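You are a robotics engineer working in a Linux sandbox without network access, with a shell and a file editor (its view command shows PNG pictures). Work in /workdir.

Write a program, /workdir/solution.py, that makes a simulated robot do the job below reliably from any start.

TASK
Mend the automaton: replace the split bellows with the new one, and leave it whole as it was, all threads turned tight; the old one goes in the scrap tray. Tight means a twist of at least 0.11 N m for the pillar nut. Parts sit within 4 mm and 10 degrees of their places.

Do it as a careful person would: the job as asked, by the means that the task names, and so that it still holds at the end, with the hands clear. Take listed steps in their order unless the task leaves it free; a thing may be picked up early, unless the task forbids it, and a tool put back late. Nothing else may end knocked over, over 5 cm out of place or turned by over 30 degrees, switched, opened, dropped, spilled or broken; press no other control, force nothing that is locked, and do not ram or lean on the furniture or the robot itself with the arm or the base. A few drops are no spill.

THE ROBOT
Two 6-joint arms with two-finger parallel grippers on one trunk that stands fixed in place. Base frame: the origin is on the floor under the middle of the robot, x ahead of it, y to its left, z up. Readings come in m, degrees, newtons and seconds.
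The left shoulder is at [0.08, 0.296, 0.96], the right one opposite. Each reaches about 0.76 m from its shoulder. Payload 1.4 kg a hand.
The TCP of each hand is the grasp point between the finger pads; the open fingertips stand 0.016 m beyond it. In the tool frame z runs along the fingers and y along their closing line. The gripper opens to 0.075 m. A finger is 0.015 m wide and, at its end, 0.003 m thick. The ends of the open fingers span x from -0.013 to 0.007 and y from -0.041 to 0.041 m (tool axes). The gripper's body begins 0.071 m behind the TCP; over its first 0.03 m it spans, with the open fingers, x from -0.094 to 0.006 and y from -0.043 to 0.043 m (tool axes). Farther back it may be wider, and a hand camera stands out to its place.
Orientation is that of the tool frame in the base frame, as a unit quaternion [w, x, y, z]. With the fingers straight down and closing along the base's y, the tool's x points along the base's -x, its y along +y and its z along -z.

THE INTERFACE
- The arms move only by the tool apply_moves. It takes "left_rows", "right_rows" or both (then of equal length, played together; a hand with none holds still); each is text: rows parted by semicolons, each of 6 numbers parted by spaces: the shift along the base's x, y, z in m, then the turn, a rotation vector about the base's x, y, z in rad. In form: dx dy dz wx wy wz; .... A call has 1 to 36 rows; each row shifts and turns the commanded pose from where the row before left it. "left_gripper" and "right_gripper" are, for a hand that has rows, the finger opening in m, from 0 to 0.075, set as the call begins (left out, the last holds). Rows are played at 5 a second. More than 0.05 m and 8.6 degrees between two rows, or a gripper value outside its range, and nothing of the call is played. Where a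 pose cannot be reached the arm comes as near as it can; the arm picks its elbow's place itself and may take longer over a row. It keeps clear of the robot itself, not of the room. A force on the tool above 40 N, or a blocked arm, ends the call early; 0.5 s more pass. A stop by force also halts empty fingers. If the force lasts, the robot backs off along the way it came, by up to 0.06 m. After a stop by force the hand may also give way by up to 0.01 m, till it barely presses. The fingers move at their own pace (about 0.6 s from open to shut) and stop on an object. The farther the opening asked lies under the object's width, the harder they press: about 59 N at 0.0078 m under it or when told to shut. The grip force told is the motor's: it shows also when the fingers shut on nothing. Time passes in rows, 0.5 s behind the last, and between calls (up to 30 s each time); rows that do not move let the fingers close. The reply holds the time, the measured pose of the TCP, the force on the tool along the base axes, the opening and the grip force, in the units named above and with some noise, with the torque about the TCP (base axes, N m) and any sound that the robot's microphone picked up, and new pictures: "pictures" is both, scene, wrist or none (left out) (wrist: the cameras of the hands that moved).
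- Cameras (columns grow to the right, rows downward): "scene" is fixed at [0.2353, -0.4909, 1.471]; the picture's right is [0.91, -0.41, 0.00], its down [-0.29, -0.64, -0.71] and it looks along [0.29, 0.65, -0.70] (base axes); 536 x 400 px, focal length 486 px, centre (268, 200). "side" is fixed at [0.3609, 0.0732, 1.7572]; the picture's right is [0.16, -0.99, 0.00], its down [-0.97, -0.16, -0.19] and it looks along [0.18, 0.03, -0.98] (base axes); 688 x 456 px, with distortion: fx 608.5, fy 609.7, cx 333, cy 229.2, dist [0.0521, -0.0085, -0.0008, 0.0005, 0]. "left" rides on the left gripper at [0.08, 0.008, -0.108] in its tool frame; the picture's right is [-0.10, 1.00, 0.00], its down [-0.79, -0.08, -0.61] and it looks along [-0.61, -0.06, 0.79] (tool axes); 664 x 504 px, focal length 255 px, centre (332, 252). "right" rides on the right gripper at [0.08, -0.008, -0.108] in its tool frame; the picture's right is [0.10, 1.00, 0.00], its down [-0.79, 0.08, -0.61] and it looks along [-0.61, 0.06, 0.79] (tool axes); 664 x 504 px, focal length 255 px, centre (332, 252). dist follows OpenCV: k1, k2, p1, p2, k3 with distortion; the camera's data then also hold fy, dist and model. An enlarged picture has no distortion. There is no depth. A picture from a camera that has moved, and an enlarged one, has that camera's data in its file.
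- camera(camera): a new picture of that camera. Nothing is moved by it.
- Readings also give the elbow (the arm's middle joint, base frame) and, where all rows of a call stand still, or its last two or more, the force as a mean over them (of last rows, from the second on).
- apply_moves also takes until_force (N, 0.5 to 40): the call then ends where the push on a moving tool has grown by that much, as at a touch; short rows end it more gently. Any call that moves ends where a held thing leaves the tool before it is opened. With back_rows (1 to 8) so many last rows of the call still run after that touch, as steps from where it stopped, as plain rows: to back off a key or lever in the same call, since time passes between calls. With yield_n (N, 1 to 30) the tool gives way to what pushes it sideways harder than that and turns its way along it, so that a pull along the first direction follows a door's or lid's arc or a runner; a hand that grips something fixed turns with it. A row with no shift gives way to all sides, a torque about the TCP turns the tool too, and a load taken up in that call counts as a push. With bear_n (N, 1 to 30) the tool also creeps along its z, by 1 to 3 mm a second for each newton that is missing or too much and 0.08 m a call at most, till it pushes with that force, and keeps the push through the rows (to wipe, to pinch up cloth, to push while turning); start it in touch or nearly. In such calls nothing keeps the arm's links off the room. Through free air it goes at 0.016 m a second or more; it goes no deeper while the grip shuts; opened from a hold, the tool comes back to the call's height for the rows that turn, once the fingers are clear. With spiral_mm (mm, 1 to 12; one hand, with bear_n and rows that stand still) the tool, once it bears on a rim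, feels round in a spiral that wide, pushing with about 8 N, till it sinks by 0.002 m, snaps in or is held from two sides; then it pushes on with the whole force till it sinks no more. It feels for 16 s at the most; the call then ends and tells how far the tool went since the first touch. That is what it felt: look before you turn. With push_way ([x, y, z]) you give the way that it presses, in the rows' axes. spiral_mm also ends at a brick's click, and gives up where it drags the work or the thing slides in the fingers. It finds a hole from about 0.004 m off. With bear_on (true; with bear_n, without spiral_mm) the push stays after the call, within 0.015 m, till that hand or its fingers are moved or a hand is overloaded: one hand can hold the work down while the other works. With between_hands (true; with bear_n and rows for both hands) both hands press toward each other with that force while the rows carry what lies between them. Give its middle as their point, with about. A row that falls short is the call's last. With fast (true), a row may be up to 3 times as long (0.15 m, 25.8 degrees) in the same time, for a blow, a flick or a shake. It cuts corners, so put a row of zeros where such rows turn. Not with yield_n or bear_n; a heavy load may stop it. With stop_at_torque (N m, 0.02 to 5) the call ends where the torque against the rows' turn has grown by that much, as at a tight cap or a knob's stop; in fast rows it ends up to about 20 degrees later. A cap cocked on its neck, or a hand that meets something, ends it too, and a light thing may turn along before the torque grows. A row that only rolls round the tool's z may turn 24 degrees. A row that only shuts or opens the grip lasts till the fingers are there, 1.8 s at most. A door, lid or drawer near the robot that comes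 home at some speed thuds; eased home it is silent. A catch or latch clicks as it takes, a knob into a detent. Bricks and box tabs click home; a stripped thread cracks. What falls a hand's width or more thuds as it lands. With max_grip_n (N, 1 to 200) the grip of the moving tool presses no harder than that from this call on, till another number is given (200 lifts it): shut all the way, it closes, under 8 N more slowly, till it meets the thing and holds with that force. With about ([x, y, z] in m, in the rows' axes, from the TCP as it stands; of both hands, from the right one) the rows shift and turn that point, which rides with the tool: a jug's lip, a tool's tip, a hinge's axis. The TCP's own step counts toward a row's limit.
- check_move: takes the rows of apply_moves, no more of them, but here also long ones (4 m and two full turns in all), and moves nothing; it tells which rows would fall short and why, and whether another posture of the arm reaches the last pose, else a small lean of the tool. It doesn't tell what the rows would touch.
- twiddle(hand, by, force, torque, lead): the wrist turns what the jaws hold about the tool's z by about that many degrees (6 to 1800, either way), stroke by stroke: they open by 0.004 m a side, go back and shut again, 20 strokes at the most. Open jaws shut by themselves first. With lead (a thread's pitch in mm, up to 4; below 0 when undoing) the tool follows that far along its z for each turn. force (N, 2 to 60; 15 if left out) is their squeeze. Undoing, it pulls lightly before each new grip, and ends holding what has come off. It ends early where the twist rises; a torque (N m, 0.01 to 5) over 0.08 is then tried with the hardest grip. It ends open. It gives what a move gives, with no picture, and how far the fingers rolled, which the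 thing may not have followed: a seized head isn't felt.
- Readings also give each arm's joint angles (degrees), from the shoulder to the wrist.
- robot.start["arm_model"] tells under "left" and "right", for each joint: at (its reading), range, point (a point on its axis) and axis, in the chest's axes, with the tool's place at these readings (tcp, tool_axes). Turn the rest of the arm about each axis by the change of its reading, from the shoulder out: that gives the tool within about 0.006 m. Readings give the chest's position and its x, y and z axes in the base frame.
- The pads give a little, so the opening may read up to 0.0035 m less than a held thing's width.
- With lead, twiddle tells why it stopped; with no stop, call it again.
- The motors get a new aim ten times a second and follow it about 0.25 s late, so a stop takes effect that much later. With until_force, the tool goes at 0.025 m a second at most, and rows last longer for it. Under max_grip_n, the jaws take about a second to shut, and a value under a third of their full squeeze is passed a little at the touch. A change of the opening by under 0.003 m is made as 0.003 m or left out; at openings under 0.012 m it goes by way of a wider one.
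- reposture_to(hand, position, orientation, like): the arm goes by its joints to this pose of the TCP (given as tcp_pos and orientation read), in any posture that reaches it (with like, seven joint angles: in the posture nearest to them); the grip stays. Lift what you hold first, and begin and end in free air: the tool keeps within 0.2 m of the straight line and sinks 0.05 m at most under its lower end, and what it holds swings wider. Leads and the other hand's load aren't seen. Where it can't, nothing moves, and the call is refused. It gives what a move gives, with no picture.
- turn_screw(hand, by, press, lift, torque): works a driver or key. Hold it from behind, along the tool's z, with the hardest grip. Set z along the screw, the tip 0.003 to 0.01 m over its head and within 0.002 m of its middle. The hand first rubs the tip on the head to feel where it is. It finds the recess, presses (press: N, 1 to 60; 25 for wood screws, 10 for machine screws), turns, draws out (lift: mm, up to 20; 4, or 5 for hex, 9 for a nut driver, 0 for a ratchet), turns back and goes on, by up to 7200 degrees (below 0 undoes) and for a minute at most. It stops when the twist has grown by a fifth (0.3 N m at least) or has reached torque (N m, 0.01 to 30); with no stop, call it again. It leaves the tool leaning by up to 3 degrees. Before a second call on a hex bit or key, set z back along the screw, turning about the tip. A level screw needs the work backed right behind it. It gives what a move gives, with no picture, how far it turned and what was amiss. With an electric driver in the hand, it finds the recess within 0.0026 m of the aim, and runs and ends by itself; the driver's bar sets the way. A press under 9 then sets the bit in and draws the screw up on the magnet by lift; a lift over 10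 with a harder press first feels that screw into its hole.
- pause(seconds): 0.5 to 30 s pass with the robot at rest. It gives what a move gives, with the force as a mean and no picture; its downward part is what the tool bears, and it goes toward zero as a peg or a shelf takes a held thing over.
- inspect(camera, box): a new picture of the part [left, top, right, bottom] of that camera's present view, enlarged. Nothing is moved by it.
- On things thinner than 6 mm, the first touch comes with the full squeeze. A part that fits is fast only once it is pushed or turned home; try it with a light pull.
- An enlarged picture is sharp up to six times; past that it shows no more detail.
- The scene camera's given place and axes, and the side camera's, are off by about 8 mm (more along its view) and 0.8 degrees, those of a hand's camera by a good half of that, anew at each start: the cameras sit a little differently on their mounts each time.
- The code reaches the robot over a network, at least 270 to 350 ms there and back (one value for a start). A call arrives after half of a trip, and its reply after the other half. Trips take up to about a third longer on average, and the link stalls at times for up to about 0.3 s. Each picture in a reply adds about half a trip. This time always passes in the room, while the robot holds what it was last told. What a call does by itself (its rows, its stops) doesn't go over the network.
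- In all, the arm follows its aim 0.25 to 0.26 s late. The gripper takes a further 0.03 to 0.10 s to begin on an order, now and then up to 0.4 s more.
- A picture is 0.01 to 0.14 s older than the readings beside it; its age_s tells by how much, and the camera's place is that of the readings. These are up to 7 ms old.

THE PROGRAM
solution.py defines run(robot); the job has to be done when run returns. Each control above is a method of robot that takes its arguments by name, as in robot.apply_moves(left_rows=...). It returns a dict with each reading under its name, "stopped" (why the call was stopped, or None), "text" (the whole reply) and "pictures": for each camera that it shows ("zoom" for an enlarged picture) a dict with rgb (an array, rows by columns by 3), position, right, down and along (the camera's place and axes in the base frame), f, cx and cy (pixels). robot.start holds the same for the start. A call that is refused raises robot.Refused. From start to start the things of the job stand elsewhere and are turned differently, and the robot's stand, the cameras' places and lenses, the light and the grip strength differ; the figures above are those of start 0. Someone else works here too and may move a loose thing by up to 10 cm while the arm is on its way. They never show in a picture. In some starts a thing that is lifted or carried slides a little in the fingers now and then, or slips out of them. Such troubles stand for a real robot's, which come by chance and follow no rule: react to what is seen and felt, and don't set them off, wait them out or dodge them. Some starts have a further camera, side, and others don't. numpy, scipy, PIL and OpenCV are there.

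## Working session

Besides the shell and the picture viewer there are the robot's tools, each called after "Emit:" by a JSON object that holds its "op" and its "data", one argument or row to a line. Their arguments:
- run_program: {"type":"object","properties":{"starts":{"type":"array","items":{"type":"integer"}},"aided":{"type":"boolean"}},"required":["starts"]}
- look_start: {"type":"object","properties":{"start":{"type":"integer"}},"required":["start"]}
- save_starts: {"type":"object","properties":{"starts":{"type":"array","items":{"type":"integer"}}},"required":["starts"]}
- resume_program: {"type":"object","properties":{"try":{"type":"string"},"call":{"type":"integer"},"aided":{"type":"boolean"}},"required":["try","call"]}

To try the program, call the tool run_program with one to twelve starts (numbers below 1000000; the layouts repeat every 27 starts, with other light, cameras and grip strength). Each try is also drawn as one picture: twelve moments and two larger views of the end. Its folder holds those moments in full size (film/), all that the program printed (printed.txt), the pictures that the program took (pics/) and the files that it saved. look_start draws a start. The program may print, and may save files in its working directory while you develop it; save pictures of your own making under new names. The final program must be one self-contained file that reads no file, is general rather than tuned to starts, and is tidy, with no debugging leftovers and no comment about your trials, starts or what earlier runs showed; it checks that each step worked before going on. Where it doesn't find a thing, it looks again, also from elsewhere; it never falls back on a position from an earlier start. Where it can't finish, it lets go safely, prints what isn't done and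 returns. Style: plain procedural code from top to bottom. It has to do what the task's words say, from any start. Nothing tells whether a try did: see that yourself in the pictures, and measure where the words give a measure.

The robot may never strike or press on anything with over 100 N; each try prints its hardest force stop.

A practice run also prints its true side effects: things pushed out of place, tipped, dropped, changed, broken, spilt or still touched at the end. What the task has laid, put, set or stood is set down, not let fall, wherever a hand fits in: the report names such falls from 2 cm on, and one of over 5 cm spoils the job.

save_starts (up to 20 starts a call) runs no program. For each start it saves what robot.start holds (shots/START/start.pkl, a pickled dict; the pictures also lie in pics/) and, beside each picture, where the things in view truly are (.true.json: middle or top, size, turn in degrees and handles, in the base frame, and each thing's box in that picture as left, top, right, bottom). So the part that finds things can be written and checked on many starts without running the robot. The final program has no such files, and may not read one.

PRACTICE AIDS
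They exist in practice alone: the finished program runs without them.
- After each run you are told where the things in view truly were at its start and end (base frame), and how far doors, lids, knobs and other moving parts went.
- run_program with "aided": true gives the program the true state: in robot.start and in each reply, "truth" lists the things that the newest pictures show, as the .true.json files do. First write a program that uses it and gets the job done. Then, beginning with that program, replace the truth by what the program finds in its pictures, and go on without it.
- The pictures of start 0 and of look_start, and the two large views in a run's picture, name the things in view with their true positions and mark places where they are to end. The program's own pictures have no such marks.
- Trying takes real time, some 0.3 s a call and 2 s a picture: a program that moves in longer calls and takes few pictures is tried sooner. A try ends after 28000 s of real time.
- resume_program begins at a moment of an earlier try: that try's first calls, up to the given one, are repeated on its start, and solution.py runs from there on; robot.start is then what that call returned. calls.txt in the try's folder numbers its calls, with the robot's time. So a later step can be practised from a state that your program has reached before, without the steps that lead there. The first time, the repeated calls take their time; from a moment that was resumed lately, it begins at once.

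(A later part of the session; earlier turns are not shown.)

```bash
cd /workdir && wc -l src/*.py && ls runs | tail -30
```

```text
  178 src/a_geometry.py
  171 src/b_models.py
  238 src/c_vision.py
  168 src/d_arm.py
  226 src/e_sight.py
  507 src/f_moves.py
  255 src/g_job.py
 1743 total
017_start7
017_start9
018_start16
019_start28
019_start30
019_start31
019_start33
019_start35
019_start37
019_start38
019_start40
019_start42
019_start44
019_start45
019_start46
020_start0
021_start0
022_start28
023_start54
023_start55
023_start56
023_start58
023_start60
023_start62
023_start64
023_start66
023_start67
023_start69
023_start71
023_start73
```

```bash
cd /workdir && cat src/a_geometry.py src/b_models.py
```

```text
"""Mend the singing-bird automaton by changing its bellows.

Poses are 4 x 4 matrices; lengths are in metres and angles, unless they are
rotation vectors, in degrees. Every thing is a set of convex solids whose edges
are fitted to the pictures of the hand cameras.
"""
import cv2
import numpy as np
from scipy.linalg import block_diag
from scipy.spatial import ConvexHull
from scipy.spatial.transform import Rotation


class Mishap(Exception):
    """A step did not go as it should."""


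class Impasse(Exception):
    """A step has failed again and again."""


# ---------------------------------------------------------------- poses

def frame(position=(0, 0, 0), turn=(0, 0, 0)):
    pose = np.eye(4)
    pose[:3, :3] = Rotation.from_rotvec(turn).as_matrix()
    pose[:3, 3] = position
    return pose


def from_axes(position, axes):
    return frame(position, Rotation.from_matrix(np.transpose(axes)).as_rotvec())


def upright(position, yaw=0):
    return frame(position, (0, 0, np.radians(yaw)))


def inv(pose):
    return np.linalg.inv(pose)


def apply(pose, points):
    return np.asarray(points) @ pose[:3, :3].T + pose[:3, 3]


def turn_of(pose):
    return Rotation.from_matrix(pose[:3, :3]).as_rotvec()


def yaw_of(pose):
    return np.degrees(np.arctan2(-pose[0, 1], pose[1, 1]))


def difference(start, end):
    """The shift and the turn, in base axes, that lead from one pose to another."""
    return np.r_[end[:3, 3] - start[:3, 3], turn_of(end @ inv(start))]


def changed(pose, change):
    result = frame(turn=change[3:]) @ pose
    result[:3, 3] = pose[:3, 3] + change[:3]
    return result


def between(start, end, share):
    """A pose on the way from one to another; the yaw never passes through the back."""
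    first, last = [inv(upright(pose[:3, 3], yaw_of(pose))) @ pose for pose in (start, end)]
    place = (1 - share) * start[:3, 3] + share * end[:3, 3]
    yaw = (1 - share) * yaw_of(start) + share * yaw_of(end)
    return upright(place, yaw) @ changed(first, share * difference(first, last))


def raised(pose, height):
    return frame((0, 0, height)) @ pose


def levelled(pose, pivot):
    """A pose turned upright about a point."""
    return frame(pivot, np.cross(pose[:3, 2], (0, 0, 1))) @ frame(-pivot) @ pose


def norm(vectors):
    return np.linalg.norm(vectors, axis=-1)


PINCH = frame((0, 0, .010))


def grasp(position, yaw, tilt):
    """The tool's pose that pinches at a place, with the fingers leaning out along `yaw`."""
    return upright(position, yaw) @ frame(turn=(0, np.radians(180 - tilt), 0)) @ inv(PINCH)


def swung(angle):
    """A turn about the line along which the fingers pinch, in the tool's frame."""
    return PINCH @ frame(turn=(0, np.radians(angle), 0)) @ inv(PINCH)


# ---------------------------------------------------------------- solids

def solid(points, colour):
    """A convex body. With no colour it only hides what lies behind it."""
    points = np.array(points, float)
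    hull = ConvexHull(points)
    normals = hull.equations[:, :3]
    edges = np.array([(i, j, *np.delete(corners, k))
                      for i, corners in enumerate(hull.simplices)
                      for k, j in enumerate(hull.neighbors[i])
                      if j > i and normals[i] @ normals[j] < .9999])
    planes = np.unique(hull.equations.round(7), axis=0)
    top, side = colour or np.full((2, 3), np.nan)
    return dict(planes=planes, ends=points[edges[:, 2:]], normals=normals[edges[:, :2]],
                colours=np.where(planes[:, 2:3] > .7, top, side), colour=colour)


def corners(half_x, half_y, heights, at=(0, 0)):
    return np.array([(at[0] + a * half_x, at[1] + b * half_y, z)
                     for a in (-1, 1) for b in (-1, 1) for z in heights])


def box(half_x, half_y, heights, colour, at=(0, 0)):
    return solid(corners(half_x, half_y, heights, at), colour)


def rod(radius, heights, colour, at=(0, 0)):
    return solid([(at[0] + radius * np.cos(a), at[1] + radius * np.sin(a), z)
                  for a in np.arange(32) * np.pi / 16 for z in heights], colour)


def rounded_sheet(half_x, half_y, heights, radius, colour):
    angles = np.radians([0, 30, 60, 90])
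    return solid(np.vstack([corners(half_x - radius * (1 - np.cos(a)), half_y - radius * (1 - np.sin(a)), heights)
                            for a in angles]), colour)


def rounded_box(half_x, half_y, height, radius, colour):
    angles = np.radians([0, 30, 60, 90])
    ways = np.array([(np.cos(a) * np.cos(b), np.sin(a) * np.cos(b), np.sin(b))
                     for a in angles for b in angles])
    octant = np.array([half_x, half_y, height / 2]) - radius + radius * ways
    signs = corners(1, 1, (-1, 1))
    return solid(np.vstack([octant * sign for sign in signs]) + (0, 0, height / 2), colour)


def placed(solids, pose):
    result = []
    for body in solids:
        normals = body['planes'][:, :3] @ pose[:3, :3].T
        planes = np.c_[normals, body['planes'][:, 3] - normals @ pose[:3, 3]]
        result.append(dict(body, planes=planes, ends=apply(pose, body['ends']),
                           normals=body['normals'] @ pose[:3, :3].T))
    return result


def points_of(solids):
    return np.vstack([body['ends'].reshape(-1, 3) for body in solids])


def grounded(solids, pose):
    """A pose shifted so that the solids rest on the ground, over the origin."""
    points = apply(pose, points_of(solids))
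    return frame(-(points.min(0) + points.max(0) * (1, 1, 0)) / (2, 2, 1)) @ pose


def edge_points(solids, grid):
    ends = np.vstack([body['ends'] for body in solids])
    shares = np.linspace(0, 1, 25)[:, None, None]
    points = (ends[:, 0] + shares * (ends[:, 1] - ends[:, 0])).reshape(-1, 3)
    return points[np.unique(np.round(points / grid) @ (1, 1e4, 1e8), return_index=True)[1]]


def distance_to(solids, points):
    """Roughly how far each point lies outside the nearest of the solids."""
    return np.min([(points @ body['planes'][:, :3].T + body['planes'][:, 3]).max(1)
                   for body in solids], axis=0)


# ---------------------------------------------------------------- the things

# Colours of top and side faces: log red/green, log green/blue, log brightness.
TABLE = (-.05, -.05, .3)
WOOD = ((.32, .2, -.35), (.25, .1, -.5))
BRASS = ((.35, .87, .1), (.43, 1.05, -.2))
LABEL = ((.25, .54, -.18),) * 2
STEEL = ((.15, .2, .2), (.18, .27, 0))
PINE = ((.36, .55, .4), (.38, .55, .05))
PIPE = ((.35, .87, -.1), (.5, .95, -.25))
NEW_FOLDS = ((.11, .22, .35),) * 2
OLD_FOLDS = ((.29, .26, -.85),) * 2
RIM = ((.1, .14, .6),) * 2
TIN = ((.1, .14, -.1),) * 2
BORE = ((.3, .5, -1.2), BRASS[1])

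# Places in the bed's frame: its origin is on the table, x away from the label.
PILLAR_Y = .062
FLOOR_Z = .024
PLATE_Z = .0606
NUT_Z = .0643
STUD_TOP_Z = .078
BOSS_Y = .012
BELLOWS_Y = -.036
FINCH_HEAD = (-.0155, BOSS_Y, .059)  # from the middle of the plate's underside
PITCH = .0008
THREAD = .005
NUT_PINCH = (0, 0, .012)
ANY_YAW = range(0, 360, 15)
LOW_TILTS = range(-35, 41, 5)  # how far the hand can lean when it works on the table's top


def bed_solids():
    solids = [rounded_box(.055, .085, .021, .005, WOOD),
              box(.045, .075, (.021, FLOOR_Z), BRASS),
              box(.0002, .0352, (.0039, .0166), LABEL, (-.055, 0)),
              box(.0255, .0205, (FLOOR_Z, .031), None, (0, BELLOWS_Y))]
    for radius, at in ((.025, (.008, .03)), (.012, (-.011, -.002))):
        solids += [rod(radius, (FLOOR_Z, .031), None, at), rod(.007, (.031, .045), None, at),
                   rod(.0025, (.045, .06), None, at)]
    for y in (-PILLAR_Y, PILLAR_Y):
        solids += [rod(.0038, (FLOOR_Z, PLATE_Z), BRASS, (0, y)),
                   rod(.0024, (PLATE_Z, STUD_TOP_Z), STEEL, (0, y))]
    return solids


def plate_solids():
    return [box(.023, .0724, (0, .0037), BRASS),
            rod(.0101, (.0037, .0174), BRASS, (0, BOSS_Y))]


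def finch_solids():
    balls = ((*FINCH_HEAD[::2], .0085), (-.003, .043, .012), (.026, .022, .003), (0, .021, .005))
    ways = np.vstack([np.eye(3), -np.eye(3), corners(1, 1, (-1, 1)) / np.sqrt(3)])
    return [solid(np.vstack([(x, BOSS_Y, z) + (radius + .002) * ways for x, z, radius in balls]), None)]


def nut_solids():
    return [rod(.0126, (.0057, .0149), BRASS), rod(.0067, (0, .0057), BRASS), rod(.0028, (-.0001, .015), BORE)]


def bellows_solids(folds):
    return [box(.022, .017, (0, .0045), PINE), box(.0215, .0165, (.0045, .027), folds),
            box(.022, .017, (.027, .034), PINE), rod(.0032, (.034, .051), PIPE)]


def tray_solids():
    return [rounded_sheet(.066, .051, (.0205, .0215), .01, RIM),
            rounded_sheet(.0636, .0486, (.021, .0216), .0076, TIN),
            box(.06, .045, (0, .0205), (TABLE, TABLE))]


def hand_solids(gap):
    """The two fingers, the gripper's body and the camera, in the tool's frame."""
    sections = [(.0165, -.007, .0033), (-.002, -.026, .007), (-.08, -.105, .029)]
    fingers = [solid([(x, side * (gap / 2 + y), z) for z, back, thickness in sections[k:k + 2]
                      for x, y in ((.007, -.0005), (.007, thickness), (back, -.0005), (back, .6 * thickness))], None)
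               for side in (-1, 1) for k in (0, 1)]
    return fingers + [box(.06, .06, (-.13, -.064), None, (-.045, 0)),
                      box(.06, .035, (-.18, -.09), None, (.06, 0))]


def round_holds(pinch, tilts):
    return [(3 * tilt, grasp(pinch, yaw, tilt)) for tilt in tilts for yaw in ANY_YAW]


def plate_holds():
    """Holds across the plate, as near to its middle as the finch allows, the firmest first."""
    holds = []
    for rank, tilt in enumerate((0, 5, 10, -20, -25, -30, 15, 20, -15)):
        lean = np.radians(abs(tilt))
        y, yaw = (-.009 - .065 * np.tan(lean), -90) if tilt >= 0 else (.031, 90)
        holds.append((100 * rank, grasp((0, y, .0065 * np.cos(lean) + .007 * np.sin(lean) - .003), yaw, tilt)))
    return holds


def standing(solids, turns, holds=()):
    """A stance: the thing's solids, the yaws at which it looks different, its holds and its own axis."""
    return dict(solids=solids, turns=turns, holds=holds, axis=np.array([0., 0., 1.]))


def lying(solids, lean, roll, pinch, opening):
    """The stance of a thing that has fallen over; the holds that lie most along its axis cost least."""
    pose = grounded(solids, frame(turn=(0, np.radians(lean), 0)) @ upright((0, 0, 0), roll))
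    solids = [solid(apply(pose, points_of([body])), body['colour']) for body in solids]
    pinch, axis = np.maximum(apply(pose, pinch), (-1, -1, .0105)), pose[:3, 2]
    fingers, points = hand_solids(opening), edge_points(solids, .002)
    rolls = ANY_YAW if lean == 180 else range(-45, 46, 15)
    holds = [frame(pinch, np.radians(roll) * axis) @ grasp((0, 0, 0), yaw, tilt)
             for roll in rolls for yaw in (0, 180)[:1 + (lean < 180)] for tilt in LOW_TILTS]
    depths = [max(0, .0005 - apply(hold, points_of(fingers))[:, 2].min()) for hold in holds]
    holds = [raised(hold, depth) for hold, depth in zip(holds, depths) if depth < .003 and hold[2, 2] < -.7]
    holds = [(10 * np.degrees(np.arccos(-hold[:3, 2] @ axis * .999)) + 400 * abs(hold[2, 1]), hold) for hold in holds
             if distance_to(fingers, apply(inv(hold), points)).min() > 0]
    return dict(solids=solids, turns=(0,) if lean == 180 else ANY_YAW, holds=holds, axis=axis)


# Each kind of part has its stances, its grip, the height over its seat at which it meets its
# guide (entry) and comes to rest when it is let go (proud), and the yaws at which it fits.

def nut_kind():
    stances = [standing(nut_solids(), (0,), round_holds(NUT_PINCH, range(15, 36, 5)))]
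    stances += [lying(nut_solids(), lean, 0, (0, 0, .0105), .032) for lean in (45, 90, 180)]
    return dict(stances=stances, width=.025, opening=.032, weight=0, entry=.0137, proud=THREAD, yaws=ANY_YAW)


def plate_kind():
    stances = [standing(plate_solids(), ANY_YAW, plate_holds())]
    return dict(stances=stances, width=.046, opening=.062, weight=3, entry=.0174, proud=0, yaws=(0,))


def bellows_kind(folds):
    stances = [standing(bellows_solids(folds), range(0, 180, 15), round_holds((0, 0, .0435), range(20, 46, 5)))]
    stances += [lying(bellows_solids(folds), 90, roll, (0, 0, .047), .022) for roll in (0, 90)]
    return dict(stances=stances, width=.0064, opening=.022, weight=0, entry=.007, proud=0, yaws=(0, 180))


def add_thing(job, name, pose, parent, stances, **traits):
    """A thing rides on its parent, another thing or a hand; with none it is on the table."""
    job['things'][name] = dict(stances[0], name=name, pose=pose, parent=parent, stances=stances, **traits)
    return job['things'][name]


def stands(thing):
    return thing['axis'][2] == 1


def where(thing):
    return thing['pose'] if thing['parent'] is None else where(thing['parent']) @ thing['pose']


def put(thing, pose, parent=None):
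    thing.update(parent=parent, pose=pose if parent is None else inv(where(parent)) @ pose)


def rides_on(thing, other):
    return thing is other or (thing['parent'] is not None and rides_on(thing['parent'], other))


def solids_of(things, view):
    return [body for thing in things for body in placed(thing['solids'], inv(view) @ where(thing))]


def with_riders(job, thing):
    return [other for other in job['things'].values() if rides_on(other, thing)]


def all_but(job, thing):
    return [other for other in job['things'].values() if not rides_on(other, thing)]
```

```bash
cd /workdir && cat src/c_vision.py src/d_arm.py
```

```text
# ---------------------------------------------------------------- fitting edges in pictures

COLOUR_WEIGHT = np.array([2., 1., .7], np.float32)


def camera_pose(picture):
    return from_axes(picture['position'], [picture['right'], picture['down'], picture['along']])


def pixels(picture, points):
    centre = (picture['cx'] - .5, picture['cy'] - .5)
    return points[..., :2] / np.maximum(points[..., 2:], 1e-3) * picture['f'] + centre


def rays(picture, spots):
    centre = (picture['cx'] - .5, picture['cy'] - .5)
    return np.concatenate([(spots - centre) / picture['f'], np.ones_like(spots[..., :1])], -1)


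def in_picture(picture, spots):
    height, width = picture['rgb'].shape[:2]
    return (spots > 4).all(-1) & (spots < (width - 5, height - 5)).all(-1)


def tones(picture):
    if 'tones' not in picture:
        light = cv2.GaussianBlur(picture['rgb'].astype(np.float32), (0, 0), .8) + 10
        red, green, blue = cv2.split(light)
        picture['tones'] = np.log(np.dstack([red / green, green / blue, light.mean(2) / 100]))
    return picture['tones']


def sample(image, spots):
    spots = spots.astype(np.float32)
    return cv2.remap(image, spots[..., 0], spots[..., 1], cv2.INTER_LINEAR,
                     borderMode=cv2.BORDER_REPLICATE)


def cast(solids, ways):
    """The depth and the colour that rays from the origin meet."""
    depth = np.full(len(ways), 9.)
    colour = np.tile(TABLE, (len(ways), 1))
    for body in solids:
        slope = ways @ body['planes'][:, :3].T
        slope[np.abs(slope) < 1e-9] = 1e-9
        reach = -body['planes'][:, 3] / slope
        entries = np.where(slope < 0, reach, -9)
        entry = entries.max(1)
        hit = (entry < np.where(slope > 0, reach, 9).min(1)) & (entry > 0) & (entry < depth)
        depth[hit] = entry[hit]
        colour[hit] = body['colours'][entries[hit].argmax(1)]
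    return depth, colour


def outline(solids, spacing):
    """Points on the silhouettes and creases that face the origin, with their directions."""
    points, ways = [], []
    for body in solids:
        front = np.einsum('ijk,ik->ij', body['normals'], body['ends'][:, 0]) < 0
        sharp = np.einsum('ik,ik->i', body['normals'][:, 0], body['normals'][:, 1]) < .6
        ends = body['ends'][(front[:, 0] != front[:, 1]) | (front[:, 0] & sharp)]
        if body['colour'] and len(ends):
            lengths = norm(ends[:, 1] - ends[:, 0])
            along = (ends[:, 1] - ends[:, 0]) / lengths[:, None]
            total = np.cumsum(lengths)
            marks = np.arange(spacing / 2, total[-1], spacing)
            edge = np.searchsorted(total, marks)
            points.append(ends[edge, 1] - along[edge] * (total[edge] - marks)[:, None])
            ways.append(along[edge])
    return np.vstack(points), np.vstack(ways)


def normals_at(picture, points, ways):
    along = pixels(picture, points + 1e-4 * ways) - pixels(picture, points)
    return along[:, ::-1] * (1, -1) / np.maximum(norm(along), 1e-9)[:, None]


def expected_edges(picture, solids, pose, others, spacing):
    """Visible edge points: in the thing's frame, as pixels, their normals and colour steps."""
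    seen = placed(solids, pose)
    points, ways = outline(seen, spacing)
    spots, normals = pixels(picture, points), normals_at(picture, points, ways)
    keep = (points[:, 2] > .02) & in_picture(picture, spots)
    points, spots, normals = points[keep], spots[keep], normals[keep]
    before, on, after = [cast(seen + others, rays(picture, spots + side * normals))
                         for side in (-1.5, 0, 1.5)]
    steps = (after[1] - before[1]) * COLOUR_WEIGHT
    keep = (on[0] > points[:, 2] - .0008) & (np.nan_to_num(norm(steps)) > .15)
    return apply(inv(pose), points[keep]), spots[keep], normals[keep], steps[keep]


def seek_edges(picture, spots, normals, steps, reach):
    """How far along each normal the expected colour step lies, and a weight for it."""
    offsets = np.arange(-reach - 2, reach + 3)
    lines = sample(tones(picture), spots[:, None] + normals[:, None] * offsets[:, None])
    rise = np.einsum('ijk,ik->ij', (lines[:, 2:] - lines[:, :-2]) * COLOUR_WEIGHT,
                     steps / norm(steps)[:, None] ** 2)
    middle = rise[:, 1:-1]
    peak = (middle >= rise[:, :-2]) & (middle >= rise[:, 2:])
    score = np.minimum(middle, .6) * np.exp(-.5 * (offsets[2:-2] / reach) ** 2) * peak
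    best = score.argmax(1)
    a, b, c = [rise[np.arange(len(spots)), best + k] for k in range(3)]
    fraction = np.clip(.5 * (a - c) / np.minimum(a - 2 * b + c, -1e-6), -.5, .5)
    return offsets[best + 2] + fraction, (score.max(1) > .1) * np.minimum(norm(steps), .8)


def refine(pose, misses, weights, prior, spread):
    """Robust least squares for a pose that is known beforehand to within `spread`."""
    stiffness = 1 / np.square(spread)
    for rounds in range(8):
        miss = misses(pose)
        slopes = np.array([misses(pose @ frame(e[:3], e[3:])) - miss
                           for e in np.eye(6) * 1e-5]).T / 1e-5
        weighted = slopes.T * .3 * weights / (1 + miss ** 2) ** (1 if rounds < 3 else 1.5)
        off = inv(prior) @ pose
        change = -np.linalg.solve(weighted @ slopes + np.diag(stiffness),
                                  weighted @ miss + np.r_[off[:3, 3], turn_of(off)] * stiffness)
        pose = pose @ frame(change[:3], change[3:])
    return pose


def fit(picture, solids, others, prior, spread, start, reaches, spacing, least=20):
    """A thing's pose in the camera's frame, and the share of its edges that are found.

    The share is -1 if fewer than `least` points of its edges can be seen from here.
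    """
    pose = start
    for reach in reaches:
        points, spots, normals, steps = expected_edges(picture, solids, pose, others, spacing)
        if len(points) < least:
            return pose, -1
        scale = picture['f'] / np.median(apply(pose, points)[:, 2])
        span = reach * scale
        offsets, weights = seek_edges(picture, spots, normals, steps, int(max(3, span)))
        found = spots + normals * offsets[:, None]

        def misses(trial):
            return ((pixels(picture, apply(trial, points)) - found) * normals).sum(1) / max(.7, span / 4)

        pose = refine(pose, misses, weights, prior, spread)
    close = np.abs(misses(pose)) * max(.7, span / 4) < max(2, .0008 * scale)
    return pose, np.average((weights > 0) & close, weights=np.minimum(norm(steps), .8) ** 2)


def match(image, trials, across, steps):
    """How well each column of trial places shows the expected colour steps."""
    rise = np.einsum('ijk,ik->ij', sample(image, trials + across) - sample(image, trials - across),
                     steps / norm(steps)[:, None] ** 2)
    return np.average(np.clip(rise, -.2, .5), axis=0, weights=np.minimum(norm(steps), .8))


def slide(picture, solids, others, prior, spread, reach, spacing):
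    """Slide a thing's outline over the picture, as far as `reach`, to where it matches best."""
    points, spots, normals, steps = expected_edges(picture, solids, prior, others, spacing)
    if len(points) < 10:
        return prior
    span = reach * picture['f'] / np.median(apply(prior, points)[:, 2])
    stride = max(2, span / 35)
    image = cv2.GaussianBlur(tones(picture), (0, 0), .75 * stride) * COLOUR_WEIGHT
    offsets = np.arange(-span, span + 1, stride)
    shifts = np.stack(np.meshgrid(offsets, offsets), -1).reshape(-1, 2)
    middle = spots.mean(0)
    matches = []
    for roll in (-4, 0, 4):
        for scale in (.94, 1, 1.06):
            shape = scale * (spots - middle) @ upright((0, 0, 0), roll)[:2, :2].T + middle
            scores = match(image, shape[:, None] + shifts, stride * normals[:, None], steps)
            matches.append((scores.max(), shape + shifts[scores.argmax()]))
    found = max(matches, key=lambda pair: pair[0])[1]
    size = max(4, span)
    return refine(prior, lambda trial: (pixels(picture, apply(trial, points)) - found).ravel() / size,
                  size ** 2 / 4, prior, spread)


def unexplained(picture, known):
    """A wide picture's tones, balanced on the blue table and blank where known solids show."""
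    image = tones(picture)
    bluest = image[image[..., 0] < np.percentile(image[..., 0], 25)]
    image = image - np.median(bluest, 0).astype(np.float32) + np.float32(TABLE)
    height, width = image.shape[:2]
    spots = np.stack(np.meshgrid(np.arange(0, width, 4), np.arange(0, height, 4)), -1) + 1.5
    hidden = cast(known, rays(picture, spots.reshape(-1, 2)))[0].reshape(spots.shape[:2]) < 9
    hidden = cv2.dilate(cv2.resize(hidden.astype(np.uint8), (width, height)), np.ones((7, 7)))
    image[hidden > 0] = np.nan
    image[[0, -1]] = image[:, [0, -1]] = np.nan
    return image


def likeness(found, expected):
    """How well colours agree; the strong ones vary the most with the light."""
    slack = np.maximum(.6 * np.subtract(expected, TABLE), (.12, .16, .9)).astype(np.float32)
    return np.exp(-np.square((found - np.float32(expected)) / slack).sum(-1))


def rummage(picture, view, stance, level, places):
    """How well and where, among some places on a level face of brass, a stance's edges match best."""
    image = cv2.GaussianBlur(tones(picture), (0, 0), 1.5) * COLOUR_WEIGHT
    face, matches = inv(view) @ level, []
    ground = placed([box(.1, .1, (-.01, 0), BRASS, places.mean(0)[:2])], face)
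    for yaw in stance['turns']:
        pose = face @ upright(places.mean(0), yaw)
        points, _, normals, steps = expected_edges(picture, stance['solids'], pose, ground, .002)
        if len(points) > 10:
            trials = pixels(picture, apply(pose, points)[:, None] + (places - places.mean(0)) @ face[:3, :3].T)
            scores = match(image, trials, 2 * normals[:, None], steps)
            matches.append((scores.max(), level @ upright(places[scores.argmax()], yaw)))
    return max(matches, key=lambda match: match[0], default=(0, level))


def comb(picture, image, view, stance, places, size):
    """The poses, in squares of the table round some places, at which a stance's colours match best."""
    marks = np.linspace(-size / 2, size / 2, 25)
    shifts = np.array([(x, y, 0) for x in marks for y in marks])
    spacing = norm(np.ptp(points_of(stance['solids']), axis=0)) / 20
    matches = []
    for place, yaw in [(place, yaw) for place in places for yaw in stance['turns']]:
        pose = inv(view) @ upright(place, yaw)
        solids = placed(stance['solids'], pose)
        points, ways = outline(solids, spacing)
        spots = pixels(picture, points)
        across = normals_at(picture, points, ways) * max(3, size / 32 * picture['f'] / pose[2, 3])
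        colours = np.array([cast(solids, rays(picture, spots + side))[1] for side in (-across, across)])
        edge = np.nan_to_num(norm(colours[0] - colours[1])) > .3
        if edge.sum() < 10 or points[:, 2].min() < .02:
            continue
        trials = pixels(picture, points[edge, None] + shifts @ view[:3, :3])
        scores = (likeness(sample(image, trials - across[edge, None]), colours[0, edge, None])
                  * likeness(sample(image, trials + across[edge, None]), colours[1, edge, None]))
        scores = np.nan_to_num(scores).mean(0)
        matches.append((scores.max(), upright(place + shifts[scores.argmax()], yaw)))
    best = []
    for score, pose in sorted(matches, key=lambda match: -match[0]):
        if score > .1 and all(norm(pose[:3, 3] - other[:3, 3]) > .03 for other in best):
            best.append(pose)
            if len(best) < 4: say('   comb %.2f' % score, stance['axis'].round(1), mm(pose)[[0, 1, 5]].round())  #dev
    return best


# ---------------------------------------------------------------- the arms

JOINTS = [0, 1, 3, 4, 5, 6]
WIDE_OPEN = .075
FULL_GRIP = 200
MARKS_KEPT = 60


def new_hand(job, side):
    start = job['robot'].start
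    picture = start['pictures'][side]
    hand = dict(name=side, parent=None, arm=start['arm_model'][side], chest=start['chest position'],
                lens={key: picture[key] for key in ('f', 'cx', 'cy')}, marks=[])
    take_reply(hand, start)
    hand.update(command=hand['reading'], mount=inv(camera_pose(picture)) @ hand['reading'])
    return hand


def take_reply(hand, reply):
    side = hand['name']
    w, x, y, z = reply[side + '_orientation']
    hand.update(reading=frame(reply[side + '_tcp_pos'], Rotation.from_quat([x, y, z, w]).as_rotvec()),
                joints=np.array(reply[side + '_joint angles'])[JOINTS],
                gap=reply[side + '_finger_gap'], force=np.array(reply[side + '_force']),
                torque=np.array(reply[side + '_torque']))
    hand['pose'] = changed(hand['reading'], error_at(hand, hand['joints']))
    hand['reply'] = {k: v for k, v in reply.items() if k not in ('pictures', 'truth', 'arm_model')}  #dev


def forward(hand, joints):
    """The tool's pose at these joint angles, and its Jacobian."""
    arm, pose = hand['arm'], frame(hand['chest'])
    axes, pivots = [], []
    for i, angle in zip(JOINTS, joints):
        axis, pivot = np.array(arm['axis'][i]) / norm(arm['axis'][i]), np.array(arm['point'][i])
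        axes.append(pose[:3, :3] @ axis)
        pivots.append(apply(pose, pivot))
        pose = pose @ frame(pivot, axis * np.radians(angle - arm['at'][i])) @ frame(-pivot)
    pose = pose @ from_axes(arm['tcp'], arm['tool_axes'])
    return pose, np.c_[np.cross(axes, pose[:3, 3] - np.array(pivots)), axes].T


def meets_trunk(pose):
    """Whether the gripper's body or its camera comes too near the trunk or the stand under it."""
    x, _, z = apply(pose, np.vstack([corners(.006, .043, (-.1, -.07)), (.083, 0, -.114)])).T
    return (x < np.where(z < .885, .195, .15)).any()


def inverse(hand, goal, joints):
    """Joint angles for a pose and how far they stay from their limits (below 0: out of reach)."""
    low, high = np.array(hand['arm']['range'])[JOINTS].T
    low[2] = 16
    for _ in range(30):
        pose, jacobian = forward(hand, joints)
        miss = difference(pose, goal)
        if np.abs(miss).max() < 2e-4:
            return joints, -1 if meets_trunk(goal) else np.minimum(joints - low, high - joints).min()
        step = np.degrees(np.linalg.solve(jacobian.T @ jacobian + 1e-5 * np.eye(6), jacobian.T @ miss))
        joints = np.clip(joints + step * min(1, 20 / np.abs(step).max()), low, high)
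    return joints, -1


def swing_effects(lever, shift, turn):
    """How a shift and a turn at one end of a lever show at its other end."""
    one = np.eye(3)
    return np.block([[one * shift, np.cross(one, lever).T * turn], [one * 0, one * turn]])


def posture(hand, joints):
    """How offsets of the joints, the shoulder and the tool would show at these joint angles."""
    pose, jacobian = forward(hand, joints)
    lever = pose[:3, 3] - np.add(hand['chest'], hand['arm']['point'][0])
    effects = np.c_[jacobian * .05, swing_effects(lever, .015, .025),
                    block_diag(pose[:3, :3] * .005, pose[:3, :3] * .01)]
    return dict(joints=joints, effects=effects, count=len(hand['marks']))


def covariance(a, b):
    alike = np.exp(-.5 * np.sum(((a['joints'] - b['joints']) / (25, 25, 25, 25, 25, 50)) ** 2))
    lately = np.exp(-abs(a['count'] - b['count']) / 3)
    return a['effects'] @ b['effects'].T + np.diag(
        np.repeat([.003, .004], 3) ** 2 * alike + np.repeat([.0008, .002], 3) ** 2 * lately)


def add_mark(hand, true_pose, lever):
    """Learn how far the readings are off from one more sighting of the hand's true pose.

    `lever` leads to the hand from what it has seen: the longer, the less sure the sighting.
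    """
    blur = swing_effects(lever, .0002, .002 + .04 * norm(lever))
    hand['marks'].append(dict(posture(hand, hand['joints']), noise=blur @ blur.T,
                              error=difference(hand['reading'], true_pose)))
    marks = hand['marks'][-MARKS_KEPT:]
    table = np.block([[covariance(a, b) for b in marks] for a in marks])
    hand['shares'] = np.linalg.solve(table + block_diag(*[mark['noise'] for mark in marks]),
                                     np.concatenate([mark['error'] for mark in marks]))
    hand['pose'] = changed(hand['reading'], error_at(hand, hand['joints']))


def error_at(hand, joints):
    if not hand['marks']:
        return np.zeros(6)
    here = dict(posture(hand, joints), count=len(hand['marks']) - 1)
    return np.hstack([covariance(here, mark) for mark in hand['marks'][-MARKS_KEPT:]]) @ hand['shares']


def readings_for(hand, goals):
    """What the arm has to read at each of these true poses, and the least room at its joints."""
    joints, readings, least = hand['joints'] * (1, 1, 1, 1, 1, 0), [], np.inf
    for goal in goals:
        for _ in range(2):
            joints, room = inverse(hand, changed(goal, -error_at(hand, joints)), joints)
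        readings.append(changed(goal, -error_at(hand, joints)))
        least = min(least, room)
    return readings, least


def lead_of(hand):
    """How far the command is ahead of the soft arm."""
    return difference(hand['reading'], hand['command'])


def play(job, hand, commands, gap=None, wait=0, rest=0, stride=.03, turn=7.5, **options):
    """Lead the commanded pose through these poses; True if nothing stopped the arm."""
    rows, last, lead = [np.zeros(6)] * wait, hand['command'], lead_of(hand)
    for command in commands:
        change = difference(last, command)
        count = int(np.ceil(max(norm(change[:3]) / stride, np.degrees(norm(change[3:])) / turn, .1)))
        rows += [change / count] * count
        last = command
    rows += [np.zeros(6)] * rest
    if gap is not None:
        options[hand['name'] + '_gripper'] = float(gap)
    for first in range(0, len(rows), 36):
        options[hand['name'] + '_rows'] = ';'.join(
            ' '.join('%.6f' % value for value in row) for row in rows[first:first + 36])
        reply = job['robot'].apply_moves(**options)
        take_reply(hand, reply)
        if reply['stopped'] or 'short by' in reply['text']:
            say('STOP', reply['stopped'], [l for l in reply['text'].split('\n') if 'short by' in l])  #dev
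            hand['command'] = hand['reading'] if reply['stopped'] else changed(hand['reading'], lead)
            return False
    hand['command'] = last
    return True


def travel(job, hand, *goals, **options):
    return play(job, hand, readings_for(hand, goals)[0], **options)


def nudge(job, hand, goal, share=1., **options):
    """Move the command by what the hand still lacks, which keeps up its lead on the soft arm."""
    lack = difference(hand['reading'], readings_for(hand, [goal])[0][0])
    return play(job, hand, [changed(hand['command'], share * lack)], **options)


def settle(job, hand, goal, within=.0006):
    for _ in range(6):
        lack = difference(hand['pose'], goal)
        if norm(lack[:2]) < within and abs(lack[2]) < 2 * within:
            return
        nudge(job, hand, goal, .6)


def set_fingers(job, hand, gap, force=30):
    return play(job, hand, [], gap=gap, rest=1, max_grip_n=force)
```

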